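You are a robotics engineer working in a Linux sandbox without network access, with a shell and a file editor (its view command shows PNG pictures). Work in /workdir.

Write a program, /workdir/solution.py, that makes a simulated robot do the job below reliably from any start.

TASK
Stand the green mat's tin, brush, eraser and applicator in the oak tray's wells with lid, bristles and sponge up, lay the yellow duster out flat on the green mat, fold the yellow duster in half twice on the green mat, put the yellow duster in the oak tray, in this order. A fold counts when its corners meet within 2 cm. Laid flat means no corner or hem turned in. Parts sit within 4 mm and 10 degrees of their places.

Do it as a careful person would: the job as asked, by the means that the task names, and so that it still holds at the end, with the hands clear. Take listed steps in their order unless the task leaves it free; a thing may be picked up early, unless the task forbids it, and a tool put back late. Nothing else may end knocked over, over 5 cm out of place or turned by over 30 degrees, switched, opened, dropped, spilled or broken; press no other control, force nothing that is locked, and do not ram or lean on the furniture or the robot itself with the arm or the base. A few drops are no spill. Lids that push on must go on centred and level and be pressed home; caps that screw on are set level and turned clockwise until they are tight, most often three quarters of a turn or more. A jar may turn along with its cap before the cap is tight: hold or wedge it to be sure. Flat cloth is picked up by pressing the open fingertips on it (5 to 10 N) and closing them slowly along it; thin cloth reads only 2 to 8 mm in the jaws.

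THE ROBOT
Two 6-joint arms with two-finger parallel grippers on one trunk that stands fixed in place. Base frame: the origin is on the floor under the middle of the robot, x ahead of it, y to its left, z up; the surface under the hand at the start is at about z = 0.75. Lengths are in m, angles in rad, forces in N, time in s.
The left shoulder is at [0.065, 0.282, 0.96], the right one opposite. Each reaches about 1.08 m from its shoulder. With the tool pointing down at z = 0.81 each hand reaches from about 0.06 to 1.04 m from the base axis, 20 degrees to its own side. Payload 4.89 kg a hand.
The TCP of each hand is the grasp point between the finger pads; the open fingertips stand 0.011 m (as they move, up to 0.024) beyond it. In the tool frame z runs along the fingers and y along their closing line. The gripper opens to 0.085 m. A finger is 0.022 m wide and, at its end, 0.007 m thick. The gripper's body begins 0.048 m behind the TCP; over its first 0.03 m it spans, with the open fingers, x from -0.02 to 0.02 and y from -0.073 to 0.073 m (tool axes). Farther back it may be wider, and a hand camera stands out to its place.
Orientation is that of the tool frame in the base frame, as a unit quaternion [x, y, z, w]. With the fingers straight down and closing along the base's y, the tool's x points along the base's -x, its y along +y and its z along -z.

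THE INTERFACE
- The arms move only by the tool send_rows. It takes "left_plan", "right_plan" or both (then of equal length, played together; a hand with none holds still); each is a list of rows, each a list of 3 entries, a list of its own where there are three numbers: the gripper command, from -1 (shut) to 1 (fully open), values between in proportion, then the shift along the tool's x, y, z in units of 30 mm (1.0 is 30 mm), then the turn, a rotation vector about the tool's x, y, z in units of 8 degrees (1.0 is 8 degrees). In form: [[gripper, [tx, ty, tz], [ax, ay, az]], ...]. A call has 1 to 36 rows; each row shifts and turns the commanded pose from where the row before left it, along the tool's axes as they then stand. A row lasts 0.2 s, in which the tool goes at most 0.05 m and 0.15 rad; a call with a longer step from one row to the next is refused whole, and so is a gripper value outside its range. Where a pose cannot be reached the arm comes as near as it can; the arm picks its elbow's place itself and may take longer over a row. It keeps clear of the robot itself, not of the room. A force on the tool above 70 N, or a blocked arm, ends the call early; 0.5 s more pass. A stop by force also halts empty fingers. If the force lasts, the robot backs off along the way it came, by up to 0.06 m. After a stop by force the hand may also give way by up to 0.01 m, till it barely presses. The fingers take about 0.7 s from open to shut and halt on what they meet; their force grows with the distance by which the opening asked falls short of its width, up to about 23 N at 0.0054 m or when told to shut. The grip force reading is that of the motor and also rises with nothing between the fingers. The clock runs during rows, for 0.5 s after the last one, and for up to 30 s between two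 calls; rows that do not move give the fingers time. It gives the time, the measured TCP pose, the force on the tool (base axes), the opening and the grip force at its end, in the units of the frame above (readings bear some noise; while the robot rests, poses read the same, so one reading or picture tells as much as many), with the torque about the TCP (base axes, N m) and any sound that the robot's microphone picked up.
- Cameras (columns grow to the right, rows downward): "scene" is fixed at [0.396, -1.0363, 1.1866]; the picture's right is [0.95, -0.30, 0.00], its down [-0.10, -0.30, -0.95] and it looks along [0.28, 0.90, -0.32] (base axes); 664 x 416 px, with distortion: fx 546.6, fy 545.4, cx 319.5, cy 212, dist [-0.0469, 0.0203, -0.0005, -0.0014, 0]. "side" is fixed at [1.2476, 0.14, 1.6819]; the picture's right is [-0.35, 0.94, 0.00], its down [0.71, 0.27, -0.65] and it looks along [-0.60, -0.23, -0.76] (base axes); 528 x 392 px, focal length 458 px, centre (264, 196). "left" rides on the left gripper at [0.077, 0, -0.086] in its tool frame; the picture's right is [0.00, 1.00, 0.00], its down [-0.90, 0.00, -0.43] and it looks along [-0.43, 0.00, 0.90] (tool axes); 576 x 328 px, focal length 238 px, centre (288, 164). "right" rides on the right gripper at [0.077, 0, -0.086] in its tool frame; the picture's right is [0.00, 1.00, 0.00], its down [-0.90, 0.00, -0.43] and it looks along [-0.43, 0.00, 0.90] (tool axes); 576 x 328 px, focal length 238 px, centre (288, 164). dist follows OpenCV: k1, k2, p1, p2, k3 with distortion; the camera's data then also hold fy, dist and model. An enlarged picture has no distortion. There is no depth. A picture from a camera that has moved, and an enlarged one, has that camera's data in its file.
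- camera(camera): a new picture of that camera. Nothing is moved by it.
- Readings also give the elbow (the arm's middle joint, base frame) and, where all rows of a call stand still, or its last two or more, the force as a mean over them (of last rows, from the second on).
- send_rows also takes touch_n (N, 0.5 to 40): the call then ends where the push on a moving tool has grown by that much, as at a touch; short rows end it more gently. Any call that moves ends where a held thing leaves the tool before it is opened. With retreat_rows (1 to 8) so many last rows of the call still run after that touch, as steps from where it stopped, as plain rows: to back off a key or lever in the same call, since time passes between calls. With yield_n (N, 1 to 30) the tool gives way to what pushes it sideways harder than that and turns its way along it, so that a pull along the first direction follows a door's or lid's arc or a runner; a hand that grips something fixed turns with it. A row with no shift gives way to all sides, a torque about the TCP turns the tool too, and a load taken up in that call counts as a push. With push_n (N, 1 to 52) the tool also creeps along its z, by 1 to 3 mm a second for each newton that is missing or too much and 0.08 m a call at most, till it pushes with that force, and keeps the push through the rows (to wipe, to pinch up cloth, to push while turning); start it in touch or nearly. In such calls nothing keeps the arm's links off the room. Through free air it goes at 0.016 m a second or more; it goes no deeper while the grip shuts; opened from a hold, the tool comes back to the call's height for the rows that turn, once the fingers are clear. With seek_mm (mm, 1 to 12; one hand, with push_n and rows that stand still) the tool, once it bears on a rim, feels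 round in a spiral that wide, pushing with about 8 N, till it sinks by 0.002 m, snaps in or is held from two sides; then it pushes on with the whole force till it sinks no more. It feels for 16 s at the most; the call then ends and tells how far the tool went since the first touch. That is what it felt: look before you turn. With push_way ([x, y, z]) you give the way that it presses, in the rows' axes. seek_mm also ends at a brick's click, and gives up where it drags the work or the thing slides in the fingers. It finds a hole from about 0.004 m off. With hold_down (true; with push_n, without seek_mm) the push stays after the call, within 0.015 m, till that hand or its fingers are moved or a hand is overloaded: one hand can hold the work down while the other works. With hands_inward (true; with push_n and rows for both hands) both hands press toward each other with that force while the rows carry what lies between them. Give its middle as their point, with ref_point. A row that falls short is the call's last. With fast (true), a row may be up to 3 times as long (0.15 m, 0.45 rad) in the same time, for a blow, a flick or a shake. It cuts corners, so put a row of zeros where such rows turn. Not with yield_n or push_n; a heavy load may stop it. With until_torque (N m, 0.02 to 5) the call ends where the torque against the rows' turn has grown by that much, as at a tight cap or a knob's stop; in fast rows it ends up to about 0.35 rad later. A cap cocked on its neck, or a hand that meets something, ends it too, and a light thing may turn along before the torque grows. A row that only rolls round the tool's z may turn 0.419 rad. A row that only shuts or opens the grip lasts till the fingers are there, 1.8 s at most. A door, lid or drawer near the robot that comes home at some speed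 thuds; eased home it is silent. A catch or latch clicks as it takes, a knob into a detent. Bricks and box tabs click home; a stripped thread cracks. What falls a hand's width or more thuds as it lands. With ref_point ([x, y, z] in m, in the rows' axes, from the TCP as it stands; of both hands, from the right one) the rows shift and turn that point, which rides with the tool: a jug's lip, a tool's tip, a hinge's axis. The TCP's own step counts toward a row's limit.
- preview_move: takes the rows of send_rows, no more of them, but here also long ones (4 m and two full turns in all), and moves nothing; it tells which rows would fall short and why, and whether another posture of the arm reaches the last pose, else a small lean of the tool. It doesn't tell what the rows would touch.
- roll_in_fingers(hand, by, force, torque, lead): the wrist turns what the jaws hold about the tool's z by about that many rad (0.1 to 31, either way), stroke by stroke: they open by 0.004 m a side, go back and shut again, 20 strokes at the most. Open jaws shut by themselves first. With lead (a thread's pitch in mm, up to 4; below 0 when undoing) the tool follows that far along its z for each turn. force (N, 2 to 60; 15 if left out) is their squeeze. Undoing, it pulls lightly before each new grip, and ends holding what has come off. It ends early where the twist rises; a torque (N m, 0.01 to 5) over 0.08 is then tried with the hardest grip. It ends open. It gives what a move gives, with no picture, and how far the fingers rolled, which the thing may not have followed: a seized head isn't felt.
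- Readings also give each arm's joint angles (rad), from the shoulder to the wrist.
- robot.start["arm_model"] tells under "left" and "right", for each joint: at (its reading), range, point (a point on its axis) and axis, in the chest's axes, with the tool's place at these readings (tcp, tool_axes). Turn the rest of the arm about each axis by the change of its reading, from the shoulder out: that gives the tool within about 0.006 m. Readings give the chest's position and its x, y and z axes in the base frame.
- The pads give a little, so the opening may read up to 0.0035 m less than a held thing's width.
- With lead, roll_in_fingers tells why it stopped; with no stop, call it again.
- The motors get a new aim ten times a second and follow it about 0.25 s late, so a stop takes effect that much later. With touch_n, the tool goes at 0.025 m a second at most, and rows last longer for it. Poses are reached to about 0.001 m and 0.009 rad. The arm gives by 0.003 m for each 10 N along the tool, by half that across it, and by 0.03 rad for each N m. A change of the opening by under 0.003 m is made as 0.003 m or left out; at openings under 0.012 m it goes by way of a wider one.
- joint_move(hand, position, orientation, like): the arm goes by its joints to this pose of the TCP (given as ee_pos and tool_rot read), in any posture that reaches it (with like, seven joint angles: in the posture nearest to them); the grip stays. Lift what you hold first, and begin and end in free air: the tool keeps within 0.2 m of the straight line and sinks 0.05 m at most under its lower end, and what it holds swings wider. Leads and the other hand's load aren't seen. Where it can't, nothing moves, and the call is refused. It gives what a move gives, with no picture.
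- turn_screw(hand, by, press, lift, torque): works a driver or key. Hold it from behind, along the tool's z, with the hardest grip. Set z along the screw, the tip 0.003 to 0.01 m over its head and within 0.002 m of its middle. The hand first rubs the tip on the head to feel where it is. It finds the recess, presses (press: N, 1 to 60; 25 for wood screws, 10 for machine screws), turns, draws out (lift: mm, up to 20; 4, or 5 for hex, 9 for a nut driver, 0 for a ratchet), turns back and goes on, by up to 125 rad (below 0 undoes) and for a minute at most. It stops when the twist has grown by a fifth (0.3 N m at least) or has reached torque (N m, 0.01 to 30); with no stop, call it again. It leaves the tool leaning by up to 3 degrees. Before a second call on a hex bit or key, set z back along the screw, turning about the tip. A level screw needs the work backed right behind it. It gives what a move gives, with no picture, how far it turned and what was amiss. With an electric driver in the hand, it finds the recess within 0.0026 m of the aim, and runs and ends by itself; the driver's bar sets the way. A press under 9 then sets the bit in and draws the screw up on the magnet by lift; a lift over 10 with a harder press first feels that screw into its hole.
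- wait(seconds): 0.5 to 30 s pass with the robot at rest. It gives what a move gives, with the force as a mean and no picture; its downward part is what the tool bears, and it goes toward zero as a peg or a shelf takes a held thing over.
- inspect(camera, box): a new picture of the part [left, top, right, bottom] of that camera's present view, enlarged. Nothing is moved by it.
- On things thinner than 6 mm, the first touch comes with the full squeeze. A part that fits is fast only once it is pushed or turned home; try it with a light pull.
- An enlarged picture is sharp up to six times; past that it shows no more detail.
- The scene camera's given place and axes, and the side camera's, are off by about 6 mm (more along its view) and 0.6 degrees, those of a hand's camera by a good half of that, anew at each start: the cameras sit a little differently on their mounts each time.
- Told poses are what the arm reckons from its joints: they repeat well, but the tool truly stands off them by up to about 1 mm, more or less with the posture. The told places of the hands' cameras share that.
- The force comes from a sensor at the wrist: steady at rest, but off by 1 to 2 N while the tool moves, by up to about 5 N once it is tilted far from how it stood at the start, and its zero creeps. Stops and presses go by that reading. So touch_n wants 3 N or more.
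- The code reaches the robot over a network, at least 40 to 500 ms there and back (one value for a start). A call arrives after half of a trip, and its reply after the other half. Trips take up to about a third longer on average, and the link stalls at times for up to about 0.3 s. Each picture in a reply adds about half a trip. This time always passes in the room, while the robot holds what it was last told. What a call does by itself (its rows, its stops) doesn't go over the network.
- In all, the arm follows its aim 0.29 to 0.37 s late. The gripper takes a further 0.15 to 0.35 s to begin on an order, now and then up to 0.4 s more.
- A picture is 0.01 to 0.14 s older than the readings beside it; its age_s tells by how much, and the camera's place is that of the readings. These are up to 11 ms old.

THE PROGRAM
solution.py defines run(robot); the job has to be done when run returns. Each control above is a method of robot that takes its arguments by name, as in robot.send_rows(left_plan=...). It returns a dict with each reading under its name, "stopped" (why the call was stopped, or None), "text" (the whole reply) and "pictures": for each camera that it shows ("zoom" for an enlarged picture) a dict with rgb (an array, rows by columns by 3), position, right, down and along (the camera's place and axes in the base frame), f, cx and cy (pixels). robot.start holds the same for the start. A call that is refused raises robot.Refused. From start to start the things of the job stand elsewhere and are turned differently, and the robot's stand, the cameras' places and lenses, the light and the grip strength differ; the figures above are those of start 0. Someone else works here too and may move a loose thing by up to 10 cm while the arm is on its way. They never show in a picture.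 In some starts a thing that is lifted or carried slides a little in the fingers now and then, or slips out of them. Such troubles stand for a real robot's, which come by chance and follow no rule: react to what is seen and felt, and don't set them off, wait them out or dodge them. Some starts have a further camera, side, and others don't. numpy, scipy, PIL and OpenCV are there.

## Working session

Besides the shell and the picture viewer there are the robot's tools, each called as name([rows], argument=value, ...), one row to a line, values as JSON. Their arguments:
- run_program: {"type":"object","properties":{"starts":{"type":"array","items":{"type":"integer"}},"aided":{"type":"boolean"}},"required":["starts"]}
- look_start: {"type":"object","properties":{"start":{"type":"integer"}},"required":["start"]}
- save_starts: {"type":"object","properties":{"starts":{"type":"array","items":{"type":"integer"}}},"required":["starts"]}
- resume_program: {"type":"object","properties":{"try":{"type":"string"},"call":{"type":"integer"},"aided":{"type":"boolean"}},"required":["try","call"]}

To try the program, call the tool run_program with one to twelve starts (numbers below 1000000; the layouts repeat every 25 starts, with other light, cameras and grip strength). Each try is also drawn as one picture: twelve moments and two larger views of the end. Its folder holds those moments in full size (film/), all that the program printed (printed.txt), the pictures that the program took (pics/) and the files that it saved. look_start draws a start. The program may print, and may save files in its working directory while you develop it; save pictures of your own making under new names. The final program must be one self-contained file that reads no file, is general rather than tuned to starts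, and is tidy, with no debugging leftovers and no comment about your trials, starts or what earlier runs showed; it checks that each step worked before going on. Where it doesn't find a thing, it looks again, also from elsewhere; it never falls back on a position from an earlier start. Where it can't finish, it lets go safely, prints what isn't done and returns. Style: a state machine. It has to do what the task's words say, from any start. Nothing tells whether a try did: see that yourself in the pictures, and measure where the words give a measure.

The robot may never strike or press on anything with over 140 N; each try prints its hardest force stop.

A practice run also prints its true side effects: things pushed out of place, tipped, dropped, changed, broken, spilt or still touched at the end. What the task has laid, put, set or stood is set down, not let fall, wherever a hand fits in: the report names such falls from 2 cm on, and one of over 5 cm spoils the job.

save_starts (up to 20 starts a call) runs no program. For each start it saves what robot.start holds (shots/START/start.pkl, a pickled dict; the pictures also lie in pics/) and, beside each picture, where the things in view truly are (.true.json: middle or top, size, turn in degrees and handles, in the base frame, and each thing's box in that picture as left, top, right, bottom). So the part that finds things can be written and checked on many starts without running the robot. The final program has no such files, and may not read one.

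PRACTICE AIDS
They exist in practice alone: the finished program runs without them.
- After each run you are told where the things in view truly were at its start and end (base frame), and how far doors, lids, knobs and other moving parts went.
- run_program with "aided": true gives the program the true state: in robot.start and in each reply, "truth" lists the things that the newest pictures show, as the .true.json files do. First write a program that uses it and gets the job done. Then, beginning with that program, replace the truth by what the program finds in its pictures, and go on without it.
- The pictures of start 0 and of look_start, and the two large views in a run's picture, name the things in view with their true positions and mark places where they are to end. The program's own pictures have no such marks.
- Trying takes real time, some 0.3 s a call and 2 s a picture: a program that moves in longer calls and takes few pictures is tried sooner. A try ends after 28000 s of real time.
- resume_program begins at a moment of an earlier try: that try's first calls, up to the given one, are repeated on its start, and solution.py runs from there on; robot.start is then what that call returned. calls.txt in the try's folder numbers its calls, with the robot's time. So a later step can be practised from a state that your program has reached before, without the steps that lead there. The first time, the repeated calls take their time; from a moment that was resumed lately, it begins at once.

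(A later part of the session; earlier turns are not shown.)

```bash
cd /workdir/dev; cat p3_shapes.py p4_eyes.py p5_kit.py
```

```text
from p2_vision import *  # build: drop


# ---------------------------------------------------------------- the mat, the tray and the kit

TABLE_Z, MAT_Z = 0.750, 0.759
FLOOR_Z, BLOCK_Z, WALL_Z = MAT_Z + 0.006, MAT_Z + 0.018, MAT_Z + 0.030
BLOCK_END = -0.054          # in the tray's frame: the wells lie before this, the compartment behind
COMPARTMENT = np.array([0.046, 0.0])


def line_edge(start, end, z, margin=0.003):
    """Points on a level edge: x, y, z, then the direction to the left of its run."""
    start, end = np.array(start), np.array(end)
    way, length = unit(end - start), apart(start, end)
    return [[*(start + way * s), z, *across(way)]
            for s in np.linspace(margin, length - margin, max(5, round(length / 0.004)))]


class Shape:
    """A disc (size: diameter) or a rectangle (size: length, width) of one colour, at the level z."""

    def __init__(self, size, z, colour=None, contrast=None, blunt=0.003):
        self.size, self.z, self.colour, self.contrast = np.array(size), z, colour, contrast
        self.round = len(size) == 1
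        if self.round:
            ways = [along(a) for a in np.linspace(0, 2 * math.pi, max(24, round(size[0] * 800)), endpoint=False)]
            self.edge = np.array([[*(way * size[0] / 2), z, *way] for way in ways])
        else:
            box = np.array([[-1, -1], [-1, 1], [1, 1], [1, -1]]) * self.size / 2
            self.edge = np.vstack([line_edge(box[k - 1], box[k], z, blunt) for k in range(4)])

    def beyond(self, local):
        """How far points of the shape's own frame lie outside it."""
        if self.round:
            return np.linalg.norm(local, axis=-1) - self.size[0] / 2
        over = np.abs(local) - self.size / 2
        return np.linalg.norm(np.maximum(over, 0), axis=-1) + np.minimum(over.max(-1), 0)

    def matches(self, chart, ring, step=6, foot=(0.0, 0.0)):
        """Scores and frames, best first, where the shape covers its colour and has none round it.

        Seen from aside, a thing's foot seems shifted by `foot`; its sides then count neither way.
        """
        colour = np.where(chart.seen, 2.0 * getattr(chart, self.colour) - 1.0, 0.0).astype(np.float32)
        half = math.ceil((np.linalg.norm(self.size) / 2 + ring + np.linalg.norm(foot)) / chart.cell)
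        offsets = (np.moveaxis(np.indices((2 * half + 1,) * 2), 0, -1) - half) * chart.cell
        angles, fits = np.radians([0] if self.round else np.arange(-90, 90, step)), []
        for angle in angles:
            levels = [self.beyond(Frame(np.multiply(foot, t), angle).into(offsets)) for t in (0, 0.3, 0.6, 1)]
            inside, outside = levels[0] < 0, np.abs(np.min(levels, 0) - ring / 2) < ring / 2
            pattern = np.float32(inside / inside.sum() - outside / outside.sum()) / 2
            fits.append(cv2.filter2D(colour, -1, pattern, borderType=cv2.BORDER_CONSTANT))
        best = np.max(fits, 0)
        peaks = np.argwhere((best == ndimage.maximum_filter(best, half)) & (best > 0.3))
        return sorted(((float(best[i, j]), Frame(chart.place((i, j)), angles[np.argmax([f[i, j] for f in fits])]))
                       for i, j in peaks), key=lambda match: -match[0])


class Item:
    """A piece of the kit: how it looks from above, where its well is, and how it is held."""

    def __init__(self, shape, height, tips, well, clearance, stand=0.0):
        self.shape, self.height = shape, height
        self.stand = stand                  # how far its holder raises it
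        self.tips = tips                    # how far above its foot the fingertips hold it
        self.well = Frame(well, math.pi / 2)
        self.hole = Shape(clearance, BLOCK_Z)


MAT = Shape((0.44, 0.70), MAT_Z, "green")
TRAY = Shape((0.292, 0.206), BLOCK_Z + 0.006, "wood", (1, 0, 0))
ITEMS = {
    "tin": Item(Shape((0.056,), MAT_Z + 0.026, "red", (1, -1, 0)), 0.029, 0.015, (-0.0980, 0.0640), (0.0575,)),
    "brush": Item(Shape((0.100, 0.033), MAT_Z + 0.021, "bristly", blunt=0.011),
                  0.041, 0.0145, (-0.1208, -0.0381), (0.1014, 0.0340)),
    "eraser": Item(Shape((0.040, 0.016), MAT_Z + 0.043, "pale", (1, 0, 0)),
                   0.045, 0.028, (-0.0760, -0.0143), (0.0414, 0.0178)),
    "applicator": Item(Shape((0.025,), MAT_Z + 0.057, "black"),
                       0.063, 0.034, (-0.0760, -0.0731), (0.0144,), stand=0.004),
}


def tray_rims():
    """The tray's top edges, each point with the direction off the top face."""
    rims = [np.column_stack([item.well.out(item.hole.edge[:, :2]), item.hole.edge[:, 2],
                             -item.hole.edge[:, 3:] @ item.well.axes]) for item in ITEMS.values()]
    x, y = TRAY.size / 2
    for z, way in ((BLOCK_Z, [(BLOCK_END - 0.008, -y), (-x, -y), (-x, y), (BLOCK_END - 0.008, y)]),
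                   (WALL_Z, [(BLOCK_END, y), (x, y), (x, -y), (BLOCK_END, -y)])):
        rims += [line_edge(start, end, z) for start, end in zip(way, way[1:])]
    return np.vstack(rims)


RIMS = tray_rims()


def match_rims(picture, tray, reach):
    """Slides and turns the tray's frame to where its rims best match a picture; gives score and frame."""
    shifts = np.moveaxis(np.indices((25, 25)), 0, -1).reshape(-1, 2) * reach / 12 - reach
    turns = np.linspace(-1, 1, 9) * reach * 3
    pivot = tray.out((-0.1, 0.0))
    score = np.zeros((len(turns), len(shifts)))
    for z in (BLOCK_Z, WALL_Z):
        rims = RIMS[RIMS[:, 2] == z]
        chart = Chart([picture], tray.centre, 0.2, z, 0.0007)
        shade = cv2.GaussianBlur(np.log(chart.rgb[..., 0] + 8), (0, 0), 0.6 + reach * 70)
        slopes = [slope * ndimage.binary_erosion(chart.seen, iterations=3) for slope in np.gradient(shade)]
        for k, extra in enumerate(turns):
            frame = Frame(pivot + along(tray.angle + extra) * 0.1, tray.angle + extra)
            xy, off = frame.out(rims[:, :2]) + shifts[:, None], rims[:, 3:] @ frame.axes
            drop = -sum(chart.value(slopes[i], xy) * off[:, i] for i in range(2))
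            score[k] += np.clip(drop, -0.05, 0.05).sum(1)
    k, j = np.unravel_index(score.argmax(), score.shape)
    angle = tray.angle + turns[k]
    return score[k, j], Frame(pivot + along(angle) * 0.1 + shifts[j], angle)


def trace(picture, edge, frame, reach, contrast):
    """The points of an edge that a picture shows within `reach` of their places, and their pixels.

    `contrast` weighs the colours that fall across the edge; without it, any change counts.
    """
    steps = np.arange(-reach - 0.0008, reach + 0.00081, 0.0001)
    xy, off = frame.out(edge[:, :2]), edge[:, 3:] @ frame.axes
    colour, seen = 20.0, True
    for aside in (-0.0012, -0.0006, 0.0, 0.0006, 0.0012):
        line = (xy + aside * off[:, ::-1] * [-1, 1])[:, None] + steps[:, None] * off[:, None]
        rgb, clear = picture.sample(np.dstack([line, edge[:, 2:3] + 0 * steps]))
        colour, seen = colour + rgb, seen & clear.all(1)
    slope = ndimage.gaussian_filter1d(colour / colour.max(1)[:, None, :1], 3.0, axis=1, order=1)[:, 8:-8]
    drop = -slope @ contrast if contrast else np.linalg.norm(slope, axis=-1)
    peak = drop.argmax(1)
    good = seen & (drop.max(1) > 0.008) & (peak > 0) & (peak < drop.shape[1] - 1)
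    found = np.column_stack([xy + steps[peak + 8, None] * off, edge[:, 2]])
    return edge[good], picture.pixels(found[good])


def fit_edges(pictures, frames, edge, contrast, extra, scale):
    """Fits a frame to an edge that pictures show near `frames`; gives it, `extra` and the share that agrees.

    `extra` is fitted along, and expected to be of the size `scale`: one value is the height by
    which the edge stands higher than given, six are the camera's error.
    """
    def misses(values):
        frame, found = Frame(values[:2], values[2]), []
        for picture, (points, pixels) in zip(pictures, traces):
            if len(extra) == 6:
                picture.correct(values[3:])
            seen = picture.ground(pixels, points[:, 2] + (values[3] if len(extra) == 1 else 0.0))
            found.append(((frame.into(seen[:, :2]) - points[:, :2]) * points[:, 3:]).sum(1))
        return np.concatenate([*found, values[3:] / scale * 0.0002, [(values[2] - first[2]) * 1e-4]])

    values = first = np.array([*frames[0].centre, frames[0].angle, *extra])
    for reach in (0.004, 0.003, 0.002, 0.001):
        raised = edge + np.array([0, 0, values[3] if len(extra) == 1 else 0.0, 0, 0])
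        traces = [trace(picture, raised, frame, reach, contrast) for picture, frame in zip(pictures, frames)]
        traces = [(points - (raised - edge)[0], pixels) for points, pixels in traces]
        if sum(len(points) for points, _ in traces) < 12:
            return frames[0], extra, 0.0
        values = optimize.least_squares(misses, values, loss="cauchy", f_scale=reach / 4, x_scale=0.001).x
        frames = [Frame(values[:2], values[2])] * len(pictures)
    agreeing = (np.abs(misses(values)[:-len(extra) - 1]) < 0.0006).sum()
    return frames[0], values[3:], agreeing / (len(edge) * len(pictures))


def fit_tray(pictures, tray, reach, error=()):
    frames = [match_rims(picture, tray, reach)[1] for picture in pictures]
    return fit_edges(pictures, frames, RIMS, TRAY.contrast, error, np.repeat([0.004, 0.008], len(error) // 2))


def spot_tray(pictures):
    """The tray's rough frame in wide pictures, with x from the wells to the compartment, or None."""
    found = TRAY.matches(Chart(pictures, (0.8, 0.0), np.array([0.44, 0.72]), TRAY.z, 0.004), 0.02, 3)
    if not found or found[0][0] < 0.55:
        return None
    ends = [Frame(found[0][1].centre, found[0][1].angle + half_turn) for half_turn in (0.0, math.pi)]
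    return max((match_rims(picture, end, 0.02) for picture in pictures for end in ends), key=lambda m: m[0])[1]


def spot_mat(pictures):
    """The mat's frame in wide pictures, with x along its short side and away from the robot, or None."""
    chart = Chart(pictures, (0.8, -0.15), np.array([0.44, 0.72]), MAT.z, 0.002)
    for blob in chart.blobs(chart.green, trim=0.004)[:1]:
        if apart((blob.width, blob.length), MAT.size) < 0.04:
            return Frame(blob.frame.centre, wrap(blob.frame.angle + math.pi / 2, math.pi))
    return None
from p3_shapes import *  # build: drop


# ---------------------------------------------------------------- looking

SIGHT = 0.20                # between the fingers and the clearest line of sight of a hand's camera
TRAVEL_Z = 0.90
REST = {h: (np.array([0.42, 0.42 * SIDE[h], 1.08]), tool()) for h in HANDS}


def viewpoint(hand, target, distance, yaws):
    """A pose that looks at the target from above, as nearly straight down as the arm's reach allows."""
    way = outward(hand, target)
    for slant in np.arange(0.0, 1.0, 0.03):
        tilt = turn(at(-across(way), 0) * slant)
        for yaw in yaws:
            rot = tilt @ tool(yaw, -SIGHT * along(yaw))
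            p = target + tilt @ UP * distance - rot @ CAMERA_AT
            if reachable(hand, p, rot):
                return p, rot
    raise Setback("a place is too far off to look at")


class Eyes:
    """Takes the hands' cameras where they are needed and keeps what is known of them."""

    def __init__(self, rig):
        self.rig = rig
        self.error = {h: np.zeros(6) for h in HANDS}
        self.balance = {h: white_balance(np.float32(rig.robot.start["pictures"][h]["rgb"])) for h in HANDS}

    def travel(self, goals, gap=None):
        """Moves hands to their goals by way of a safe height; an idle hand without a goal goes to rest."""
        rig, ways = self.rig, {}
        for hand in HANDS:
            (p, rot), (q, end) = rig.aim[hand], goals.get(hand, REST[hand])
            if hand in goals or apart(p, q) > 1e-4:
                ways[hand] = [(at(p, max(p[2], TRAVEL_Z)), rot), (at(q, max(q[2], TRAVEL_Z)), end), (q, end)]
        rig.play(rig.route({hand: way[:1] for hand, way in ways.items()}))
        paths = rig.route({hand: way[1:] + way[2:] for hand, way in ways.items()})
        stopped = rig.play(paths, None if gap is None else {hand: [gap] for hand in goals})
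        if stopped:
            raise Setback(f"an arm was stopped on its way: {stopped}")

    def rest(self):
        self.travel(REST, OPEN)

    def look(self, hand, target=None, half=None):
        """A picture from where the hand is, enlarged to `half` round the target if that is given."""
        if target is None:
            data = self.rig.robot.camera(camera=hand)["pictures"][hand]
        else:
            lens = self.rig.robot.start["pictures"][hand]
            p, rot = self.rig.pose(hand)
            local = (rot.T @ (target - p) - CAMERA_AT) @ CAMERA_AXES
            size = np.array(lens["rgb"].shape[1::-1], float)
            span = size * min(1.0, 2 * lens["f"] * half / local[2] / size[1])
            corner = np.clip([lens["cx"], lens["cy"]] + lens["f"] * local[:2] / local[2] - span / 2, 0, size - span)
            box = [int(v) for v in (*corner, *(corner + span))]
            data = self.rig.robot.inspect(camera=hand, box=box)["pictures"]["zoom"]
        return Picture(data, self.error[hand], self.balance[hand], self.rig.gap(hand))

    def peer(self, hand, target, distance, half, yaws=None):
        """Goes over the target and takes an enlarged picture of it."""
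        ahead = heading(outward(hand, target))
        yaws = yaws or [ahead + SIDE[hand] * swing for swing in (0.0, 0.8, 1.6, 2.2)]
        self.travel({hand: viewpoint(hand, target, distance, yaws)}, OPEN)
        return self.look(hand, target, half)

    def overview(self, spots):
        """Wide pictures of the table from over each hand's spot."""
        self.travel({hand: (at(xy, 1.16), reaching(hand, at(xy, 1.16), 0.0)) for hand, xy in spots.items()}, OPEN)
        return [self.look(hand) for hand in spots]

    def calibrate(self, hand, tray):
        """Fits how the hand's camera sits on its mount from views all round the wells; gives the tray."""
        wells = at(tray.out((-0.09, 0.0)), BLOCK_Z)
        ahead = heading(outward(hand, wells))
        pictures = []
        for swing, distance, aside in ((-2.2, 0.22, 0), (0, 0.26, -0.13), (0, 0.26, 0.13), (1, 0.36, 0), (2.2, 0.22, 0)):
            spot = wells + at(across(along(ahead)), 0) * aside
            self.travel({hand: viewpoint(hand, spot, distance, [ahead + swing])}, OPEN)
            pictures.append(self.look(hand, wells, 0.1))
        tray, error, share = fit_tray(pictures, tray, 0.012, np.zeros(6))
        note("calibrate", hand, tray.centre * 1000, tray.angle, error * 1000, share)  # dbg
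        if share < 0.3:
            raise Setback("the tray's wells are not where they seemed")
        self.error[hand] = error
        return tray
from p4_eyes import *  # build: drop


# ---------------------------------------------------------------- stowing the kit

class Grip:
    """A hand's hold on an item: the tool's yaw from the item's heading, and the TCP's height over its foot."""

    def __init__(self, hand, item, twist, width):
        self.hand, self.item, self.twist, self.width = hand, item, twist, width
        self.rise = item.tips + fingertip(width)

    def pose(self, frame, foot):
        return at(frame.centre, foot + self.rise), tool(frame.angle + self.twist)

    def opening(self):
        return min(OPEN, self.width + 0.011)


class Kit:
    """Finds the tin, brush, eraser and applicator and stands them in their wells."""

    def __init__(self, rig, eyes, mat, tray):
        self.rig, self.eyes, self.mat, self.tray = rig, eyes, mat, tray
        self.calibrated = set()
        self.stowed = set()
        self.places = {}            # likely frames of each item that is not in its well, the best first
        self.ground = None

    def well(self, name):
        well = ITEMS[name].well
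        return Frame(self.tray.out(well.centre), self.tray.angle + well.angle)

    def level(self, xy):
        """The height of the table, the mat or the tray at this place."""
        local = self.tray.into(xy)
        if TRAY.beyond(local) < 0:
            return BLOCK_Z if local[0] < BLOCK_END else FLOOR_Z
        return MAT_Z if MAT.beyond(self.mat.into(xy)) < 0.003 else TABLE_Z

    def wells_middle(self):
        return at(self.tray.out((-0.09, 0.0)), BLOCK_Z)

    def survey(self, shift=(0.0, 0.0)):
        """Looks over the mat's near side and notes where the tray and the loose items seem to be."""
        middle = self.mat.out((-0.13, 0.18)) + shift
        pictures = self.eyes.overview({"left": middle + (-0.02, 0.02)})
        tray = spot_tray(pictures)
        if tray and apart(tray.out((-0.09, 0.0)), self.wells_middle()[:2]) > 0.008:
            self.tray = tray
        self.ground = Chart(pictures, middle, np.array([0.3, 0.42]), MAT_Z + 0.01, 0.004)
        for name in ITEMS.keys() - self.stowed:
            shape = ITEMS[name].shape
            chart = Chart(pictures, middle, np.array([0.3, 0.42]), shape.z, 0.002)
            ranked = [(score - 5 * max(0.0, MAT.beyond(self.mat.into(frame.centre)) - 0.01)
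                       - 0.2 * (TRAY.beyond(self.tray.into(frame.centre)) < 0), frame)
                      for score, frame in shape.matches(chart, 0.008, 12)]
            self.places[name] = [frame for score, frame in sorted(ranked, key=lambda m: -m[0])[:3] if score > 0.3]

    def measure(self, hand, name, near, foot=MAT_Z):
        """Looks straight down on an item; gives its exact frame and the picture, or None for the frame."""
        shape = ITEMS[name].shape
        z = shape.z + foot - MAT_Z
        for _ in range(3):
            picture = self.eyes.peer(hand, at(near, z), 0.22, shape.size[0] / 2 + 0.035)
            found = shape.matches(Chart([picture], near, 0.1, z, 0.001), 0.005, 4)
            if not found or found[0][0] < 0.55:
                break
            edge = shape.edge + [0, 0, foot - MAT_Z, 0, 0]
            frame, rise, share = fit_edges([picture], [found[0][1]], edge, shape.contrast, [0.0], 0.02)
            note("measure", name, hand, found[0][0], frame.centre * 1000, math.degrees(frame.angle), rise * 1000, share)  # dbg
            if apart(frame.centre, near) > 0.012:
                near = frame.centre
            elif share > 0.55 and abs(rise[0]) < 0.02:
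                return frame, picture
            else:
                break
        return None, picture

    def hand_for(self, name, place):
        def strain(hand):
            return max(posture(hand, at(xy, 0.82), tool())[0] for xy in (place, self.well(name).centre))
        return "left" if strain("left") < max(MAX_SPAN - 0.02, strain("right")) else "right"

    def calibrate(self, hand):
        if hand not in self.calibrated:
            self.tray = self.eyes.calibrate(hand, self.tray)
            self.calibrated.add(hand)

    def refit_tray(self, hand):
        self.calibrate(hand)
        picture = self.eyes.peer(hand, self.wells_middle(), 0.22, 0.1)
        tray, _, share = fit_tray([picture], self.tray, 0.012)
        note("tray", hand, tray.centre * 1000, tray.angle, share)  # dbg
        if share < 0.2:
            raise Setback("the tray is not where it was")
        self.tray = tray

    def choose_grip(self, hand, name, frame, picture):
        """The grip that leaves the fingers most room, and the frames of the item before and after."""
        item, well = ITEMS[name], self.well(name)
        chart = Chart([picture], frame.centre, 0.08, MAT_Z + 0.02, 0.001)
        clutter = chart.seen & ~chart.bare & (item.shape.beyond(frame.into(chart.xy)) > 0.004)
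        room = ndimage.distance_transform_edt(~clutter) * chart.cell
        grip = Grip(hand, item, 0.0, item.shape.size[-1])
        pads = np.array([(x, side * (grip.opening() / 2 + y))
                         for x in (-0.011, 0, 0.011) for y in (0.002, 0.01) for side in (-1, 1)])

        def roll(angle):
            return abs(wrap(angle - heading(outward(hand, frame.centre))))

        def merit(angle):
            return min(0.006, chart.value(room, Frame(frame.centre, angle).out(pads)).min()) - 0.0005 * roll(angle)

        steps = 18 if item.shape.round else 2
        start = max(frame.angle + np.arange(steps) * 2 * math.pi / steps, key=merit)
        square = self.tray.angle if item.shape.round else well.angle
        end = min((square, square + math.pi), key=lambda angle: abs(wrap(angle - start)) + roll(angle))
        return grip, Frame(frame.centre, start), Frame(well.centre, end)

    def holding(self, grip):
        return abs(self.rig.gap(grip.hand) + 0.001 - grip.width) < 0.0045

    def still_there(self, hand, item, frame, foot):
        """Whether the item is seen at its place from close over it."""
        top = at(frame.centre, foot + item.height)
        picture = self.eyes.look(hand, top, item.shape.size[0] / 2 + 0.02)
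        seeming = picture.ground(picture.pixels(at(frame.centre, foot)), top[2])[:2] - frame.centre
        found = item.shape.matches(Chart([picture], top, 0.08, top[2], 0.001), 0.005, 12, seeming)
        note("before taking", [(s, (f.centre - frame.centre) * 1000) for s, f in found[:1]])  # dbg
        slack = 0.005 + 0.1 * item.shape.size[0]
        return any(score > 0.45 and apart(match.centre, frame.centre) < slack for score, match in found)

    def take(self, grip, frame, foot):
        rig, hand = self.rig, grip.hand
        top = foot + grip.item.height - grip.item.tips
        self.eyes.travel({hand: grip.pose(frame, top + 0.03)}, grip.opening())
        if not self.still_there(hand, grip.item, frame, foot):
            raise Setback("it has been moved")
        rig.settle(hand, grip.pose(frame, top + 0.01))
        if self.lower(grip, foot, 0.004, 6) > foot + 0.003:
            raise Setback("the fingers met something on the way down")
        rig.fingers([hand], [0.0, 0.0])
        note("took", rig.gap(hand), rig.force(hand))  # dbg
        if not self.holding(grip):
            self.let_go(grip)
            raise Setback("the fingers did not close on it")

    def carry(self, name, grip, start, goal):
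        """Carries the item no higher than the things along its way demand."""
        way = np.linspace(start.centre, goal.centre, 30)
        others = [(other, self.well(other)) for other in self.stowed]
        others += [(other, frames[0]) for other, frames in self.places.items()
                   if frames and other != name and other not in self.stowed]
        margin = max(grip.item.shape.size[0] / 2, grip.width / 2 + 0.01) + 0.012
        z = max([BLOCK_Z + 0.006] + [FLOOR_Z + ITEMS[other].height for other, frame in others
                            if ITEMS[other].shape.beyond(frame.into(way)).min() < margin]) + 0.013
        stopped = self.rig.go(grip.hand, *[grip.pose(start, z)] * 3, grip.pose(goal, z), step=0.02)
        note("carried", z, stopped, self.rig.gap(grip.hand))  # dbg
        if not self.holding(grip):
            raise Setback("it slipped out of the fingers")
        if stopped:
            self.rig.go(grip.hand, (self.rig.aim[grip.hand][0] + 0.02 * UP, self.rig.aim[grip.hand][1]),
                        grip.pose(goal, z + 0.02), step=0.02)

    def lower(self, grip, foot, step=0.0015, touch_n=4):
        """Lowers the hand until it bears on something; gives the height of the item's foot."""
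        p, rot = self.rig.aim[grip.hand]
        drop = self.rig.pose(grip.hand)[0][2] - grip.rise - foot
        self.rig.go(grip.hand, (p - drop * UP, rot), step=step, touch_n=touch_n)
        return self.rig.pose(grip.hand)[0][2] - grip.rise

    def let_go(self, grip):
        rig, hand = self.rig, grip.hand
        rig.fingers([hand], [max(rig.gap(hand), grip.width) + 0.008] * 2)
        p, rot = rig.aim[hand]
        rig.go(hand, (p + 0.06 * UP, rot), step=0.015)

    def set_aside(self, name, grip, start):
        """Stands the item on the nearest free part of the mat."""
        room = ndimage.distance_transform_edt(self.ground.green) * self.ground.cell
        need = max(grip.item.shape.size[0] / 2 + 0.012, grip.width / 2 + 0.02)
        cost = np.linalg.norm(self.ground.xy - start.centre, axis=-1) + 30 * np.maximum(0, need - room)
        spot = Frame(self.ground.place(np.unravel_index(cost.argmin(), cost.shape)), start.angle)
        self.carry(name, grip, start, spot)
        self.lower(grip, MAT_Z - 0.025)
        self.let_go(grip)

    def insert(self, grip, goal):
        """Lowers the item into its well, feeling for it if it lands on the rim; tells whether it is in."""
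        rig, hand = self.rig, grip.hand
        picture = self.eyes.look(hand)  # dbg
        tray, _, share = fit_tray([picture], self.tray, 0.006)  # dbg
        note("hover tray", (tray.out(grip.item.well.centre) - goal.centre) * 1000, share)  # dbg
        rig.settle(hand, grip.pose(goal, BLOCK_Z + 0.012))
        first = foot = self.lower(grip, FLOOR_Z - 0.003)
        note("lowered", foot, rig.force(hand), (rig.pose(hand)[0][:2] - goal.centre) * 1000)  # dbg
        if foot > FLOOR_Z + 0.002:
            feel = {"seek_mm": 3} if foot > BLOCK_Z - 0.004 else {"yield_n": 1.5}
            rig.play({hand: [rig.aim[hand]] * 8}, push_n=7, **feel)
            foot = rig.pose(hand)[0][2] - grip.rise
            note("sought", feel, foot, rig.reply["stopped"], (rig.pose(hand)[0][:2] - goal.centre) * 1000)  # dbg
        return foot < BLOCK_Z - 0.006 or foot < first - 0.007

    def seated(self, hand, name):
        """Whether the item is seen to stand in its well, the right way up."""
        shape = ITEMS[name].shape
        z = shape.z + FLOOR_Z - MAT_Z
        picture = self.eyes.peer(hand, at(self.well(name).centre, z), 0.22, 0.09)
        tray, _, share = fit_tray([picture], self.tray, 0.012)
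        self.tray = tray if share > 0.15 else self.tray
        well = self.well(name)
        frame, rise, share = fit_edges([picture], [well], shape.edge + [0, 0, FLOOR_Z - MAT_Z, 0, 0],
                                       shape.contrast, [0.0], 0.02)
        chart = Chart([picture], well.centre, 0.06, z, 0.001)
        filled = getattr(chart, shape.colour)[shape.beyond(well.into(chart.xy)) < -0.002].mean()
        note("seated", name, (frame.centre - well.centre) * 1000, np.array(rise) * 1000, share, filled)  # dbg
        return filled > 0.6 and share > 0.5 and apart(frame.centre, well.centre) < 0.003 and abs(rise[0]) < 0.008

    def stow(self, name):
        """One try at taking an item from where it stands to its well."""
        for place in self.places[name]:
            hand = self.hand_for(name, place.centre)
            if place is self.places[name][0] or hand not in self.calibrated:
                self.refit_tray(hand)
            outside = MAT.beyond(self.mat.into(place.centre))
            foot = (TABLE_Z if outside > 0.003 else MAT_Z) + ITEMS[name].stand
            frame, picture = self.measure(hand, name, place.centre, foot)
            if frame:
                break
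        else:
            raise Setback("it was not found")
        grip, start, goal = self.choose_grip(hand, name, frame, picture)
        self.take(grip, start, foot)
        if MAT.beyond(self.mat.into(start.centre)) > -0.006:
            self.set_aside(name, grip, start)
            raise Setback("it had to be stood level on the mat first")
        self.carry(name, grip, start, goal)
        if not self.insert(grip, goal):
            grip.rise += min(0.015, self.rig.pose(hand)[0][2] - grip.rise - FLOOR_Z)
            self.set_aside(name, grip, goal)
            raise Setback("it did not go into its well")
        self.let_go(grip)
        if not self.seated(hand, name):
            raise Setback("it does not stand in its well")
        self.stowed.add(name)
```

```bash
cd /workdir/dev; cat p6_outline.py p7_cloth.py
```

```text
from p5_kit import *  # build: drop


# ---------------------------------------------------------------- seeing the duster

HEM = 0.294


class Corner:
    """A convex corner of an outline, with the ways along its two edges."""

    def __init__(self, point, back, forth):
        self.point, self.back, self.forth = point, unit(back), unit(forth)
        self.angle = math.acos(np.clip(self.back @ self.forth, -1, 1))
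        self.inward = unit(self.back + self.forth)


class Outline:
    """The duster's outline from above, anticlockwise in steps of a millimetre."""

    def __init__(self, blob):
        self.blob, self.centre, self.area = blob, blob.centre, blob.area
        ring = blob.outline if cv2.contourArea(np.float32(blob.outline), True) > 0 else blob.outline[::-1]
        ring = ndimage.gaussian_filter1d(ring, 1.0, axis=0, mode="wrap")
        run = np.cumsum(np.linalg.norm(ring - np.roll(ring, 1, 0), axis=1))
        self.line = np.column_stack([np.interp(np.arange(0, run[-1], 0.001), run, v, period=run[-1]) for v in ring.T])
        self.in_view = blob.chart.value(ndimage.binary_erosion(blob.chart.seen, iterations=5), self.line) > 0.5

    def corners(self, arm, widest):
        """The corners narrower than `widest` between chords of the length `arm`, by their places in the line."""
        steps = round(arm * 1000)
        back, forth = (np.roll(self.line, k, 0) - self.line for k in (steps, -steps))
        angle = (np.arctan2(*back.T[::-1]) - np.arctan2(*forth.T[::-1])) % (2 * math.pi)
        peaks = (angle == ndimage.minimum_filter1d(angle, 2 * steps, mode="wrap")) & (angle < widest) & self.in_view
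        return {int(k): Corner(self.line[k], back[k], forth[k]) for k in np.flatnonzero(peaks)}

    def hems(self):
        """Pairs of corners, right and left as seen from the cloth, that a hem seems to join, and their flaws."""
        corners, found = self.corners(0.03, 2.3), []
        for i, right in corners.items():
            for j, left in corners.items():
                length = apart(right.point, left.point)
                if -0.045 < length - HEM < 0.02:
                    between = np.roll(self.line, -i, 0)[:(j - i) % len(self.line)]
                    bow = np.abs((between - right.point) @ across(unit(left.point - right.point))).max()
                    skew = max(abs(corner.angle - math.pi / 2) for corner in (right, left))
                    if bow < 0.025:
                        found.append((abs(length - HEM) + bow + 0.03 * skew, right, left))
        return found

    def box(self, angle):
        """The frame and size of the rectangle, turned by about `angle`, that the edges follow, and its corners.

        The corners are the outline's own, near right first and then anticlockwise.
        """
        frame = Frame(self.blob.frame.centre, angle + wrap(self.blob.frame.angle - angle, math.pi / 2))
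        for _ in range(2):
            local = frame.into(self.line)
            scaled = local / np.abs(local).max(0)
            sides, slopes = [], []
            for axis, sign in ((0, -1), (0, 1), (1, -1), (1, 1)):
                side = local[(sign * scaled[:, axis] > 0.5) & (np.abs(scaled[:, 1 - axis]) < 0.8)]
                slope, level = np.polyfit(side[:, 1 - axis], side[:, axis], 1) if len(side) > 5 else (0.0, 0.0)
                sides.append(level)
                slopes.append(slope if axis else -slope)
            sides = np.reshape(sides, (2, 2))
            frame = Frame(frame.out(sides.mean(1)), frame.angle + np.mean(slopes))
        local = frame.into(self.line)
        corners = np.array([local[(local @ way).argmax()] for way in ((-1, -1), (1, -1), (1, 1), (-1, 1))])
        return frame, sides[:, 1] - sides[:, 0] + self.blob.chart.cell, corners


def spot_duster(pictures, tray, centre, half, z, cell=0.001):
    """The largest yellow patch round `centre`, with its pale sheen, if it is large enough for the duster."""
    chart = Chart(pictures, centre, half, z, cell)
    near = cv2.dilate(cv2.morphologyEx(np.uint8(chart.yellow), cv2.MORPH_OPEN, chart.disc(0.002)), chart.disc(0.012)) > 0
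    sheen = near & chart.seen & (chart.warm > 0.03) & (chart.cool < -0.25) & (TRAY.beyond(tray.into(chart.xy)) > 0.02)
    blobs = chart.blobs(chart.yellow | sheen, close=0.002)
    return blobs[0] if blobs and blobs[0].area > 0.007 else None


def lowest_tip(picture, near):
    """The sight line to the lowest point of the cloth that hangs about the point `near`, or None."""
    count, labels = cv2.connectedComponents(np.uint8(is_yellow(*tints(picture.rgb)[:2]) & (picture.free > 0)))
    rays = picture.rays(np.moveaxis(np.indices(labels.shape)[::-1], 0, -1) + 0.5)
    facing = at(unit((near - picture.position)[:2]), 0)
    points = picture.position + rays * ((near - picture.position) @ facing / (rays @ facing))[..., None]
    within = (np.linalg.norm(points[..., :2] - near[:2], axis=-1) < 0.18) & (points[..., 2] > picture.position[2] - 0.05)
    sizes = np.bincount(labels[within], minlength=count)[1:]
    if count < 2 or sizes.max() < 60:
        return None
    cloth = within & np.isin(labels, 1 + np.flatnonzero(sizes > 0.2 * sizes.max()))
    bottom = cloth & (points[..., 2] < points[cloth][:, 2].min() + 0.002)
    return picture.position, points[bottom][points[bottom][:, 2].argmin()]


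def meeting(lines):
    """The point nearest to sight lines, each given by its camera and a point on it; near views count more."""
    weights = [(np.eye(3) - np.outer(unit(q - p), unit(q - p))) / apart(p, q) ** 2 for p, q in lines]
    return np.linalg.solve(sum(weights), sum(w @ p for w, (p, _) in zip(weights, lines)))
from p6_outline import *  # build: drop


# ---------------------------------------------------------------- holding the duster

HANG_Z = 1.29               # of the fingertips that hold it by one corner
INSET = 0.013               # of a pinch from the side hem
BITE = 0.034                # of a pinch from the fold that it takes up


def tipped(hand, tip, yaw, leans, gap=0.0):
    """The pose with the fingertips at `tip` for the first of `leans` in reach, and that lean's rank from 0 to 1."""
    for k, lean in enumerate(leans):
        rot = tool(yaw, lean)
        p = tip - fingertip(gap) * rot[:, 2]
        if posture(hand, p, rot)[0] <= MAX_SPAN:
            return (p, rot), k / len(leans)
    return (p, rot), 1.0


def leant(hand, tip, yaw, lean):
    """As `tipped`, for one lean, to which as much of an outward lean is added as it takes to reach."""
    return tipped(hand, tip, yaw, [lean + t * outward(hand, tip) for t in np.arange(0.0, 1.3, 0.02)])


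def laying_leans(hand, tip, way, least):
    """Leans from `least` along `way` on, first further that way and then round toward the arm's reach."""
    swing = wrap(heading(outward(hand, tip)) - heading(way))
    most = max(least, 1.0 * math.cos(swing))
    first = [size * way for size in np.arange(least, most, 0.03)]
    return first + [(1 - t) * most * way + t * 1.25 * outward(hand, tip) for t in np.linspace(0, 1, 30)]


def pinch_pose(hand, xy, yaw, z, gap, tilt=(0.0, 0.0)):
    """The pose with both fingertips on the level z, leant about their closing line only; also gives the lean."""
    way = along(yaw) * np.sign(along(yaw) @ outward(hand, xy))
    for lean in np.arange(0.0, 0.9, 0.03):
        rot = tool(yaw, lean * way + tilt)
        p = at(xy + way * min(0.008, 0.08 * lean), z + 0.011 * math.sin(lean)) - fingertip(gap) * rot[:, 2]
        if posture(hand, p + 0.02 * UP, rot)[0] <= MAX_SPAN:
            break
    return (p, rot), lean


class Pair:
    """Both hands on one line of the cloth: their distance from its middle and their yaws from its heading."""

    def __init__(self, half, twists):
        self.half, self.twists = half, twists

    def poses(self, x, y, z, angle, lean):
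        """Each hand's pose and strain, with the line's middle at x, y, z and the tips leant along `angle`."""
        way, found = along(angle), {}
        for hand in HANDS:
            tip = at((x, y) + SIDE[hand] * self.half * across(way), z)
            leans = laying_leans(hand, tip, way if lean >= 0 else -way, abs(lean))
            found[hand] = tipped(hand, tip, angle + self.twists[hand], leans)
        return found


class Hands:
    """The ways in which the fingers take, move and leave the cloth."""

    def __init__(self, rig, eyes, kit):
        self.rig, self.eyes, self.kit = rig, eyes, kit

    def holds(self, hand):
        return self.rig.asked[hand] == 0 and self.rig.gap(hand) > 0.0008

    def holding(self, *hands):
        if not all(self.holds(hand) for hand in hands):
            raise Setback("the duster is not in the fingers")

    def tips(self, hand):
        p, rot = self.rig.pose(hand)
        return p + rot[:, 2] * fingertip(0.0)

    def move(self, ways, step=0.03, **options):
        stopped = self.rig.play(self.rig.route(ways, step), **options)
        if stopped and "touch_n" not in options:
            raise Setback(f"a hand was stopped: {stopped}")

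    def shift(self, hands, *shifts, step=0.02):
        self.move({h: [(self.rig.aim[h][0] + s, self.rig.aim[h][1]) for s in shifts] for h in hands}, step)

    def touch_down(self, poses, gap):
        """Brings open fingertips from above to their poses."""
        self.eyes.travel({h: (p + 0.04 * UP, rot) for h, (p, rot) in poses.items()}, gap)
        self.move({h: [pose] for h, pose in poses.items()}, 0.012)

    def pinch(self, grips, gap):
        """Presses the fingertips on the cloth and shuts them along it; `grips` gives each hand's place and yaw."""
        rig = self.rig
        self.touch_down({h: pinch_pose(h, xy, yaw, self.kit.level(xy) + 0.002, gap)[0] for h, (xy, yaw) in grips.items()}, gap)
        gaps = [gap] * 3 + list(np.linspace(gap, 0, 4)[1:])
        rig.play({h: [rig.aim[h]] * len(gaps) for h in grips}, {h: gaps for h in grips}, push_n=7)
        note("pinched", [(h, rig.gap(h), rig.force(h)[2], pinch_pose(h, *grips[h], MAT_Z, gap)[1]) for h in grips])  # dbg
        self.holding(*grips)

    def pinch_fold(self, hand, fold, way, yaw):
        """Pins all layers down with one finger, `way` from their fold, and rolls the fold up to it with the other."""
        rig, gap = self.rig, BITE + 0.008
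        self.touch_down({hand: pinch_pose(hand, fold + way * (BITE - gap / 2), yaw, MAT_Z + 0.005, gap, way * 0.01)[0]}, gap)
        rig.play({hand: [rig.aim[hand]] * 4}, push_n=8)
        p, rot = rig.aim[hand]
        gaps = [*np.repeat(np.linspace(gap, 0.012, 9)[1:], 3), *[0.0] * 5]
        rig.play({hand: [(p + at(way * (gap - g) / 2, -0.0026) - rot[:, 2] * (fingertip(g) - fingertip(gap)), rot)
                         for g in gaps]}, {hand: gaps})
        self.shift([hand], *[0.004 * UP] * 3, 0.015 * UP, step=0.005)
        note("fold pinched", hand, rig.gap(hand), self.tips(hand))  # dbg
        self.holding(hand)

    def stroke(self, hand, yaw, way, pull=(0.0, 0.0)):
        """Lowers the shut fingers along a way of x, y and height over the mat, presses, and draws them by `pull`."""
        rig = self.rig
        poses = [pinch_pose(hand, point[:2], yaw, MAT_Z + point[2], 0.0)[0] for point in way]
        self.eyes.travel({hand: poses[0]}, 0.0)
        self.move({hand: poses[1:]}, 0.006)
        rig.play({hand: [rig.aim[hand]] * 4}, push_n=3.5)
        if any(pull):
            p, rot = rig.aim[hand]
            rig.play({hand: [(p + at(pull, 0) * min(1, k / 5), rot) for k in range(1, 7)]}, push_n=3)
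        self.shift([hand], 0.04 * UP)

    def sweep(self, pair, keys, step):
        """Moves a pair of hands through keys of x, y, z, heading and lean."""
        keys, dense = np.array(keys, float), []
        for a, b in zip(keys, keys[1:]):
            count = math.ceil(max(apart(a[:3], b[:3]) + pair.half * abs(b[3] - a[3]), 1e-6) / step)
            dense += [pair.poses(*(a + (b - a) * k / count)) for k in range(1, count + 1)]
        self.move({hand: [poses[hand][0] for poses in dense] for hand in HANDS}, 0.045)
        self.holding(*HANDS)

    def slide_out(self, ways):
        """Opens fingers that lean along each hand's way and draws them back from the cloth."""
        aim = self.rig.aim
        self.rig.fingers(ways, [0.02])
        self.move({h: [(aim[h][0] + at(-back * way, rise), aim[h][1]) for back, rise in ((0.04, 0.016), (0.045, 0.07))]
                   for h, way in ways.items()}, 0.02)

    def reach_under(self, point, azimuth, back, dip=0.445):
        """The pose of a hand that comes from aside, its camera below it, `back` short of the point."""
        rot = tool(azimuth, along(azimuth) * (math.pi / 2 - dip))
        return point - at(along(azimuth), 0) * back, rot

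    def take_lowest(self, holder, spot):
        """Hangs the cloth over a spot and takes its lowest tip with the other hand; gives the length between."""
        rig, taker = self.rig, OTHER[holder]
        azimuth = heading(outward(taker, spot)) - SIDE[taker] * 0.7
        yaw, top = azimuth + math.pi, at(spot, HANG_Z)
        hang = tipped(holder, top, yaw, [t * outward(holder, spot) for t in np.arange(0, 1.4, 0.03)])[0]
        p, rot = rig.aim[holder]
        self.move({holder: [(at(p, HANG_Z), reaching(holder, at(p, HANG_Z), heading(-rot[:, 0]))), hang]})
        self.holding(holder)
        for _ in range(3):
            tip, lines = top + at(along(yaw) * 0.05, -0.35), []
            aside = max((azimuth - 0.8, azimuth + 0.8),
                        key=lambda a: -abs(posture(taker, *self.reach_under(tip, a, 0.2))[0] - 0.5))
            for way, back in ((aside, 0.2), (azimuth, 0.2), (azimuth, 0.08)):
                view = self.reach_under(tip + 0.015 * UP, way, back)
                rig.go(taker, view, view, view, gap=0.07)
                line = lowest_tip(self.eyes.look(taker), tip)
                if line is None:
                    raise Setback("the duster is not seen to hang from the hand")
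                lines.append(line)
                tip = meeting(lines) if len(lines) > 1 else line[1]
                note("tip", tip, self.rig.pose(taker)[0])  # dbg
            truth(rig, "hanging")  # dbg
            self.move({taker: [self.reach_under(tip + 0.016 * UP, azimuth, 0.0)] * 2}, 0.02)
            rig.fingers([taker], [0.0])
            self.holding(holder)
            if self.holds(taker):
                return apart(top, tip)
            rig.go(taker, self.reach_under(tip, azimuth, 0.2), gap=0.07)
        raise Setback("the duster's lowest corner was missed")
```

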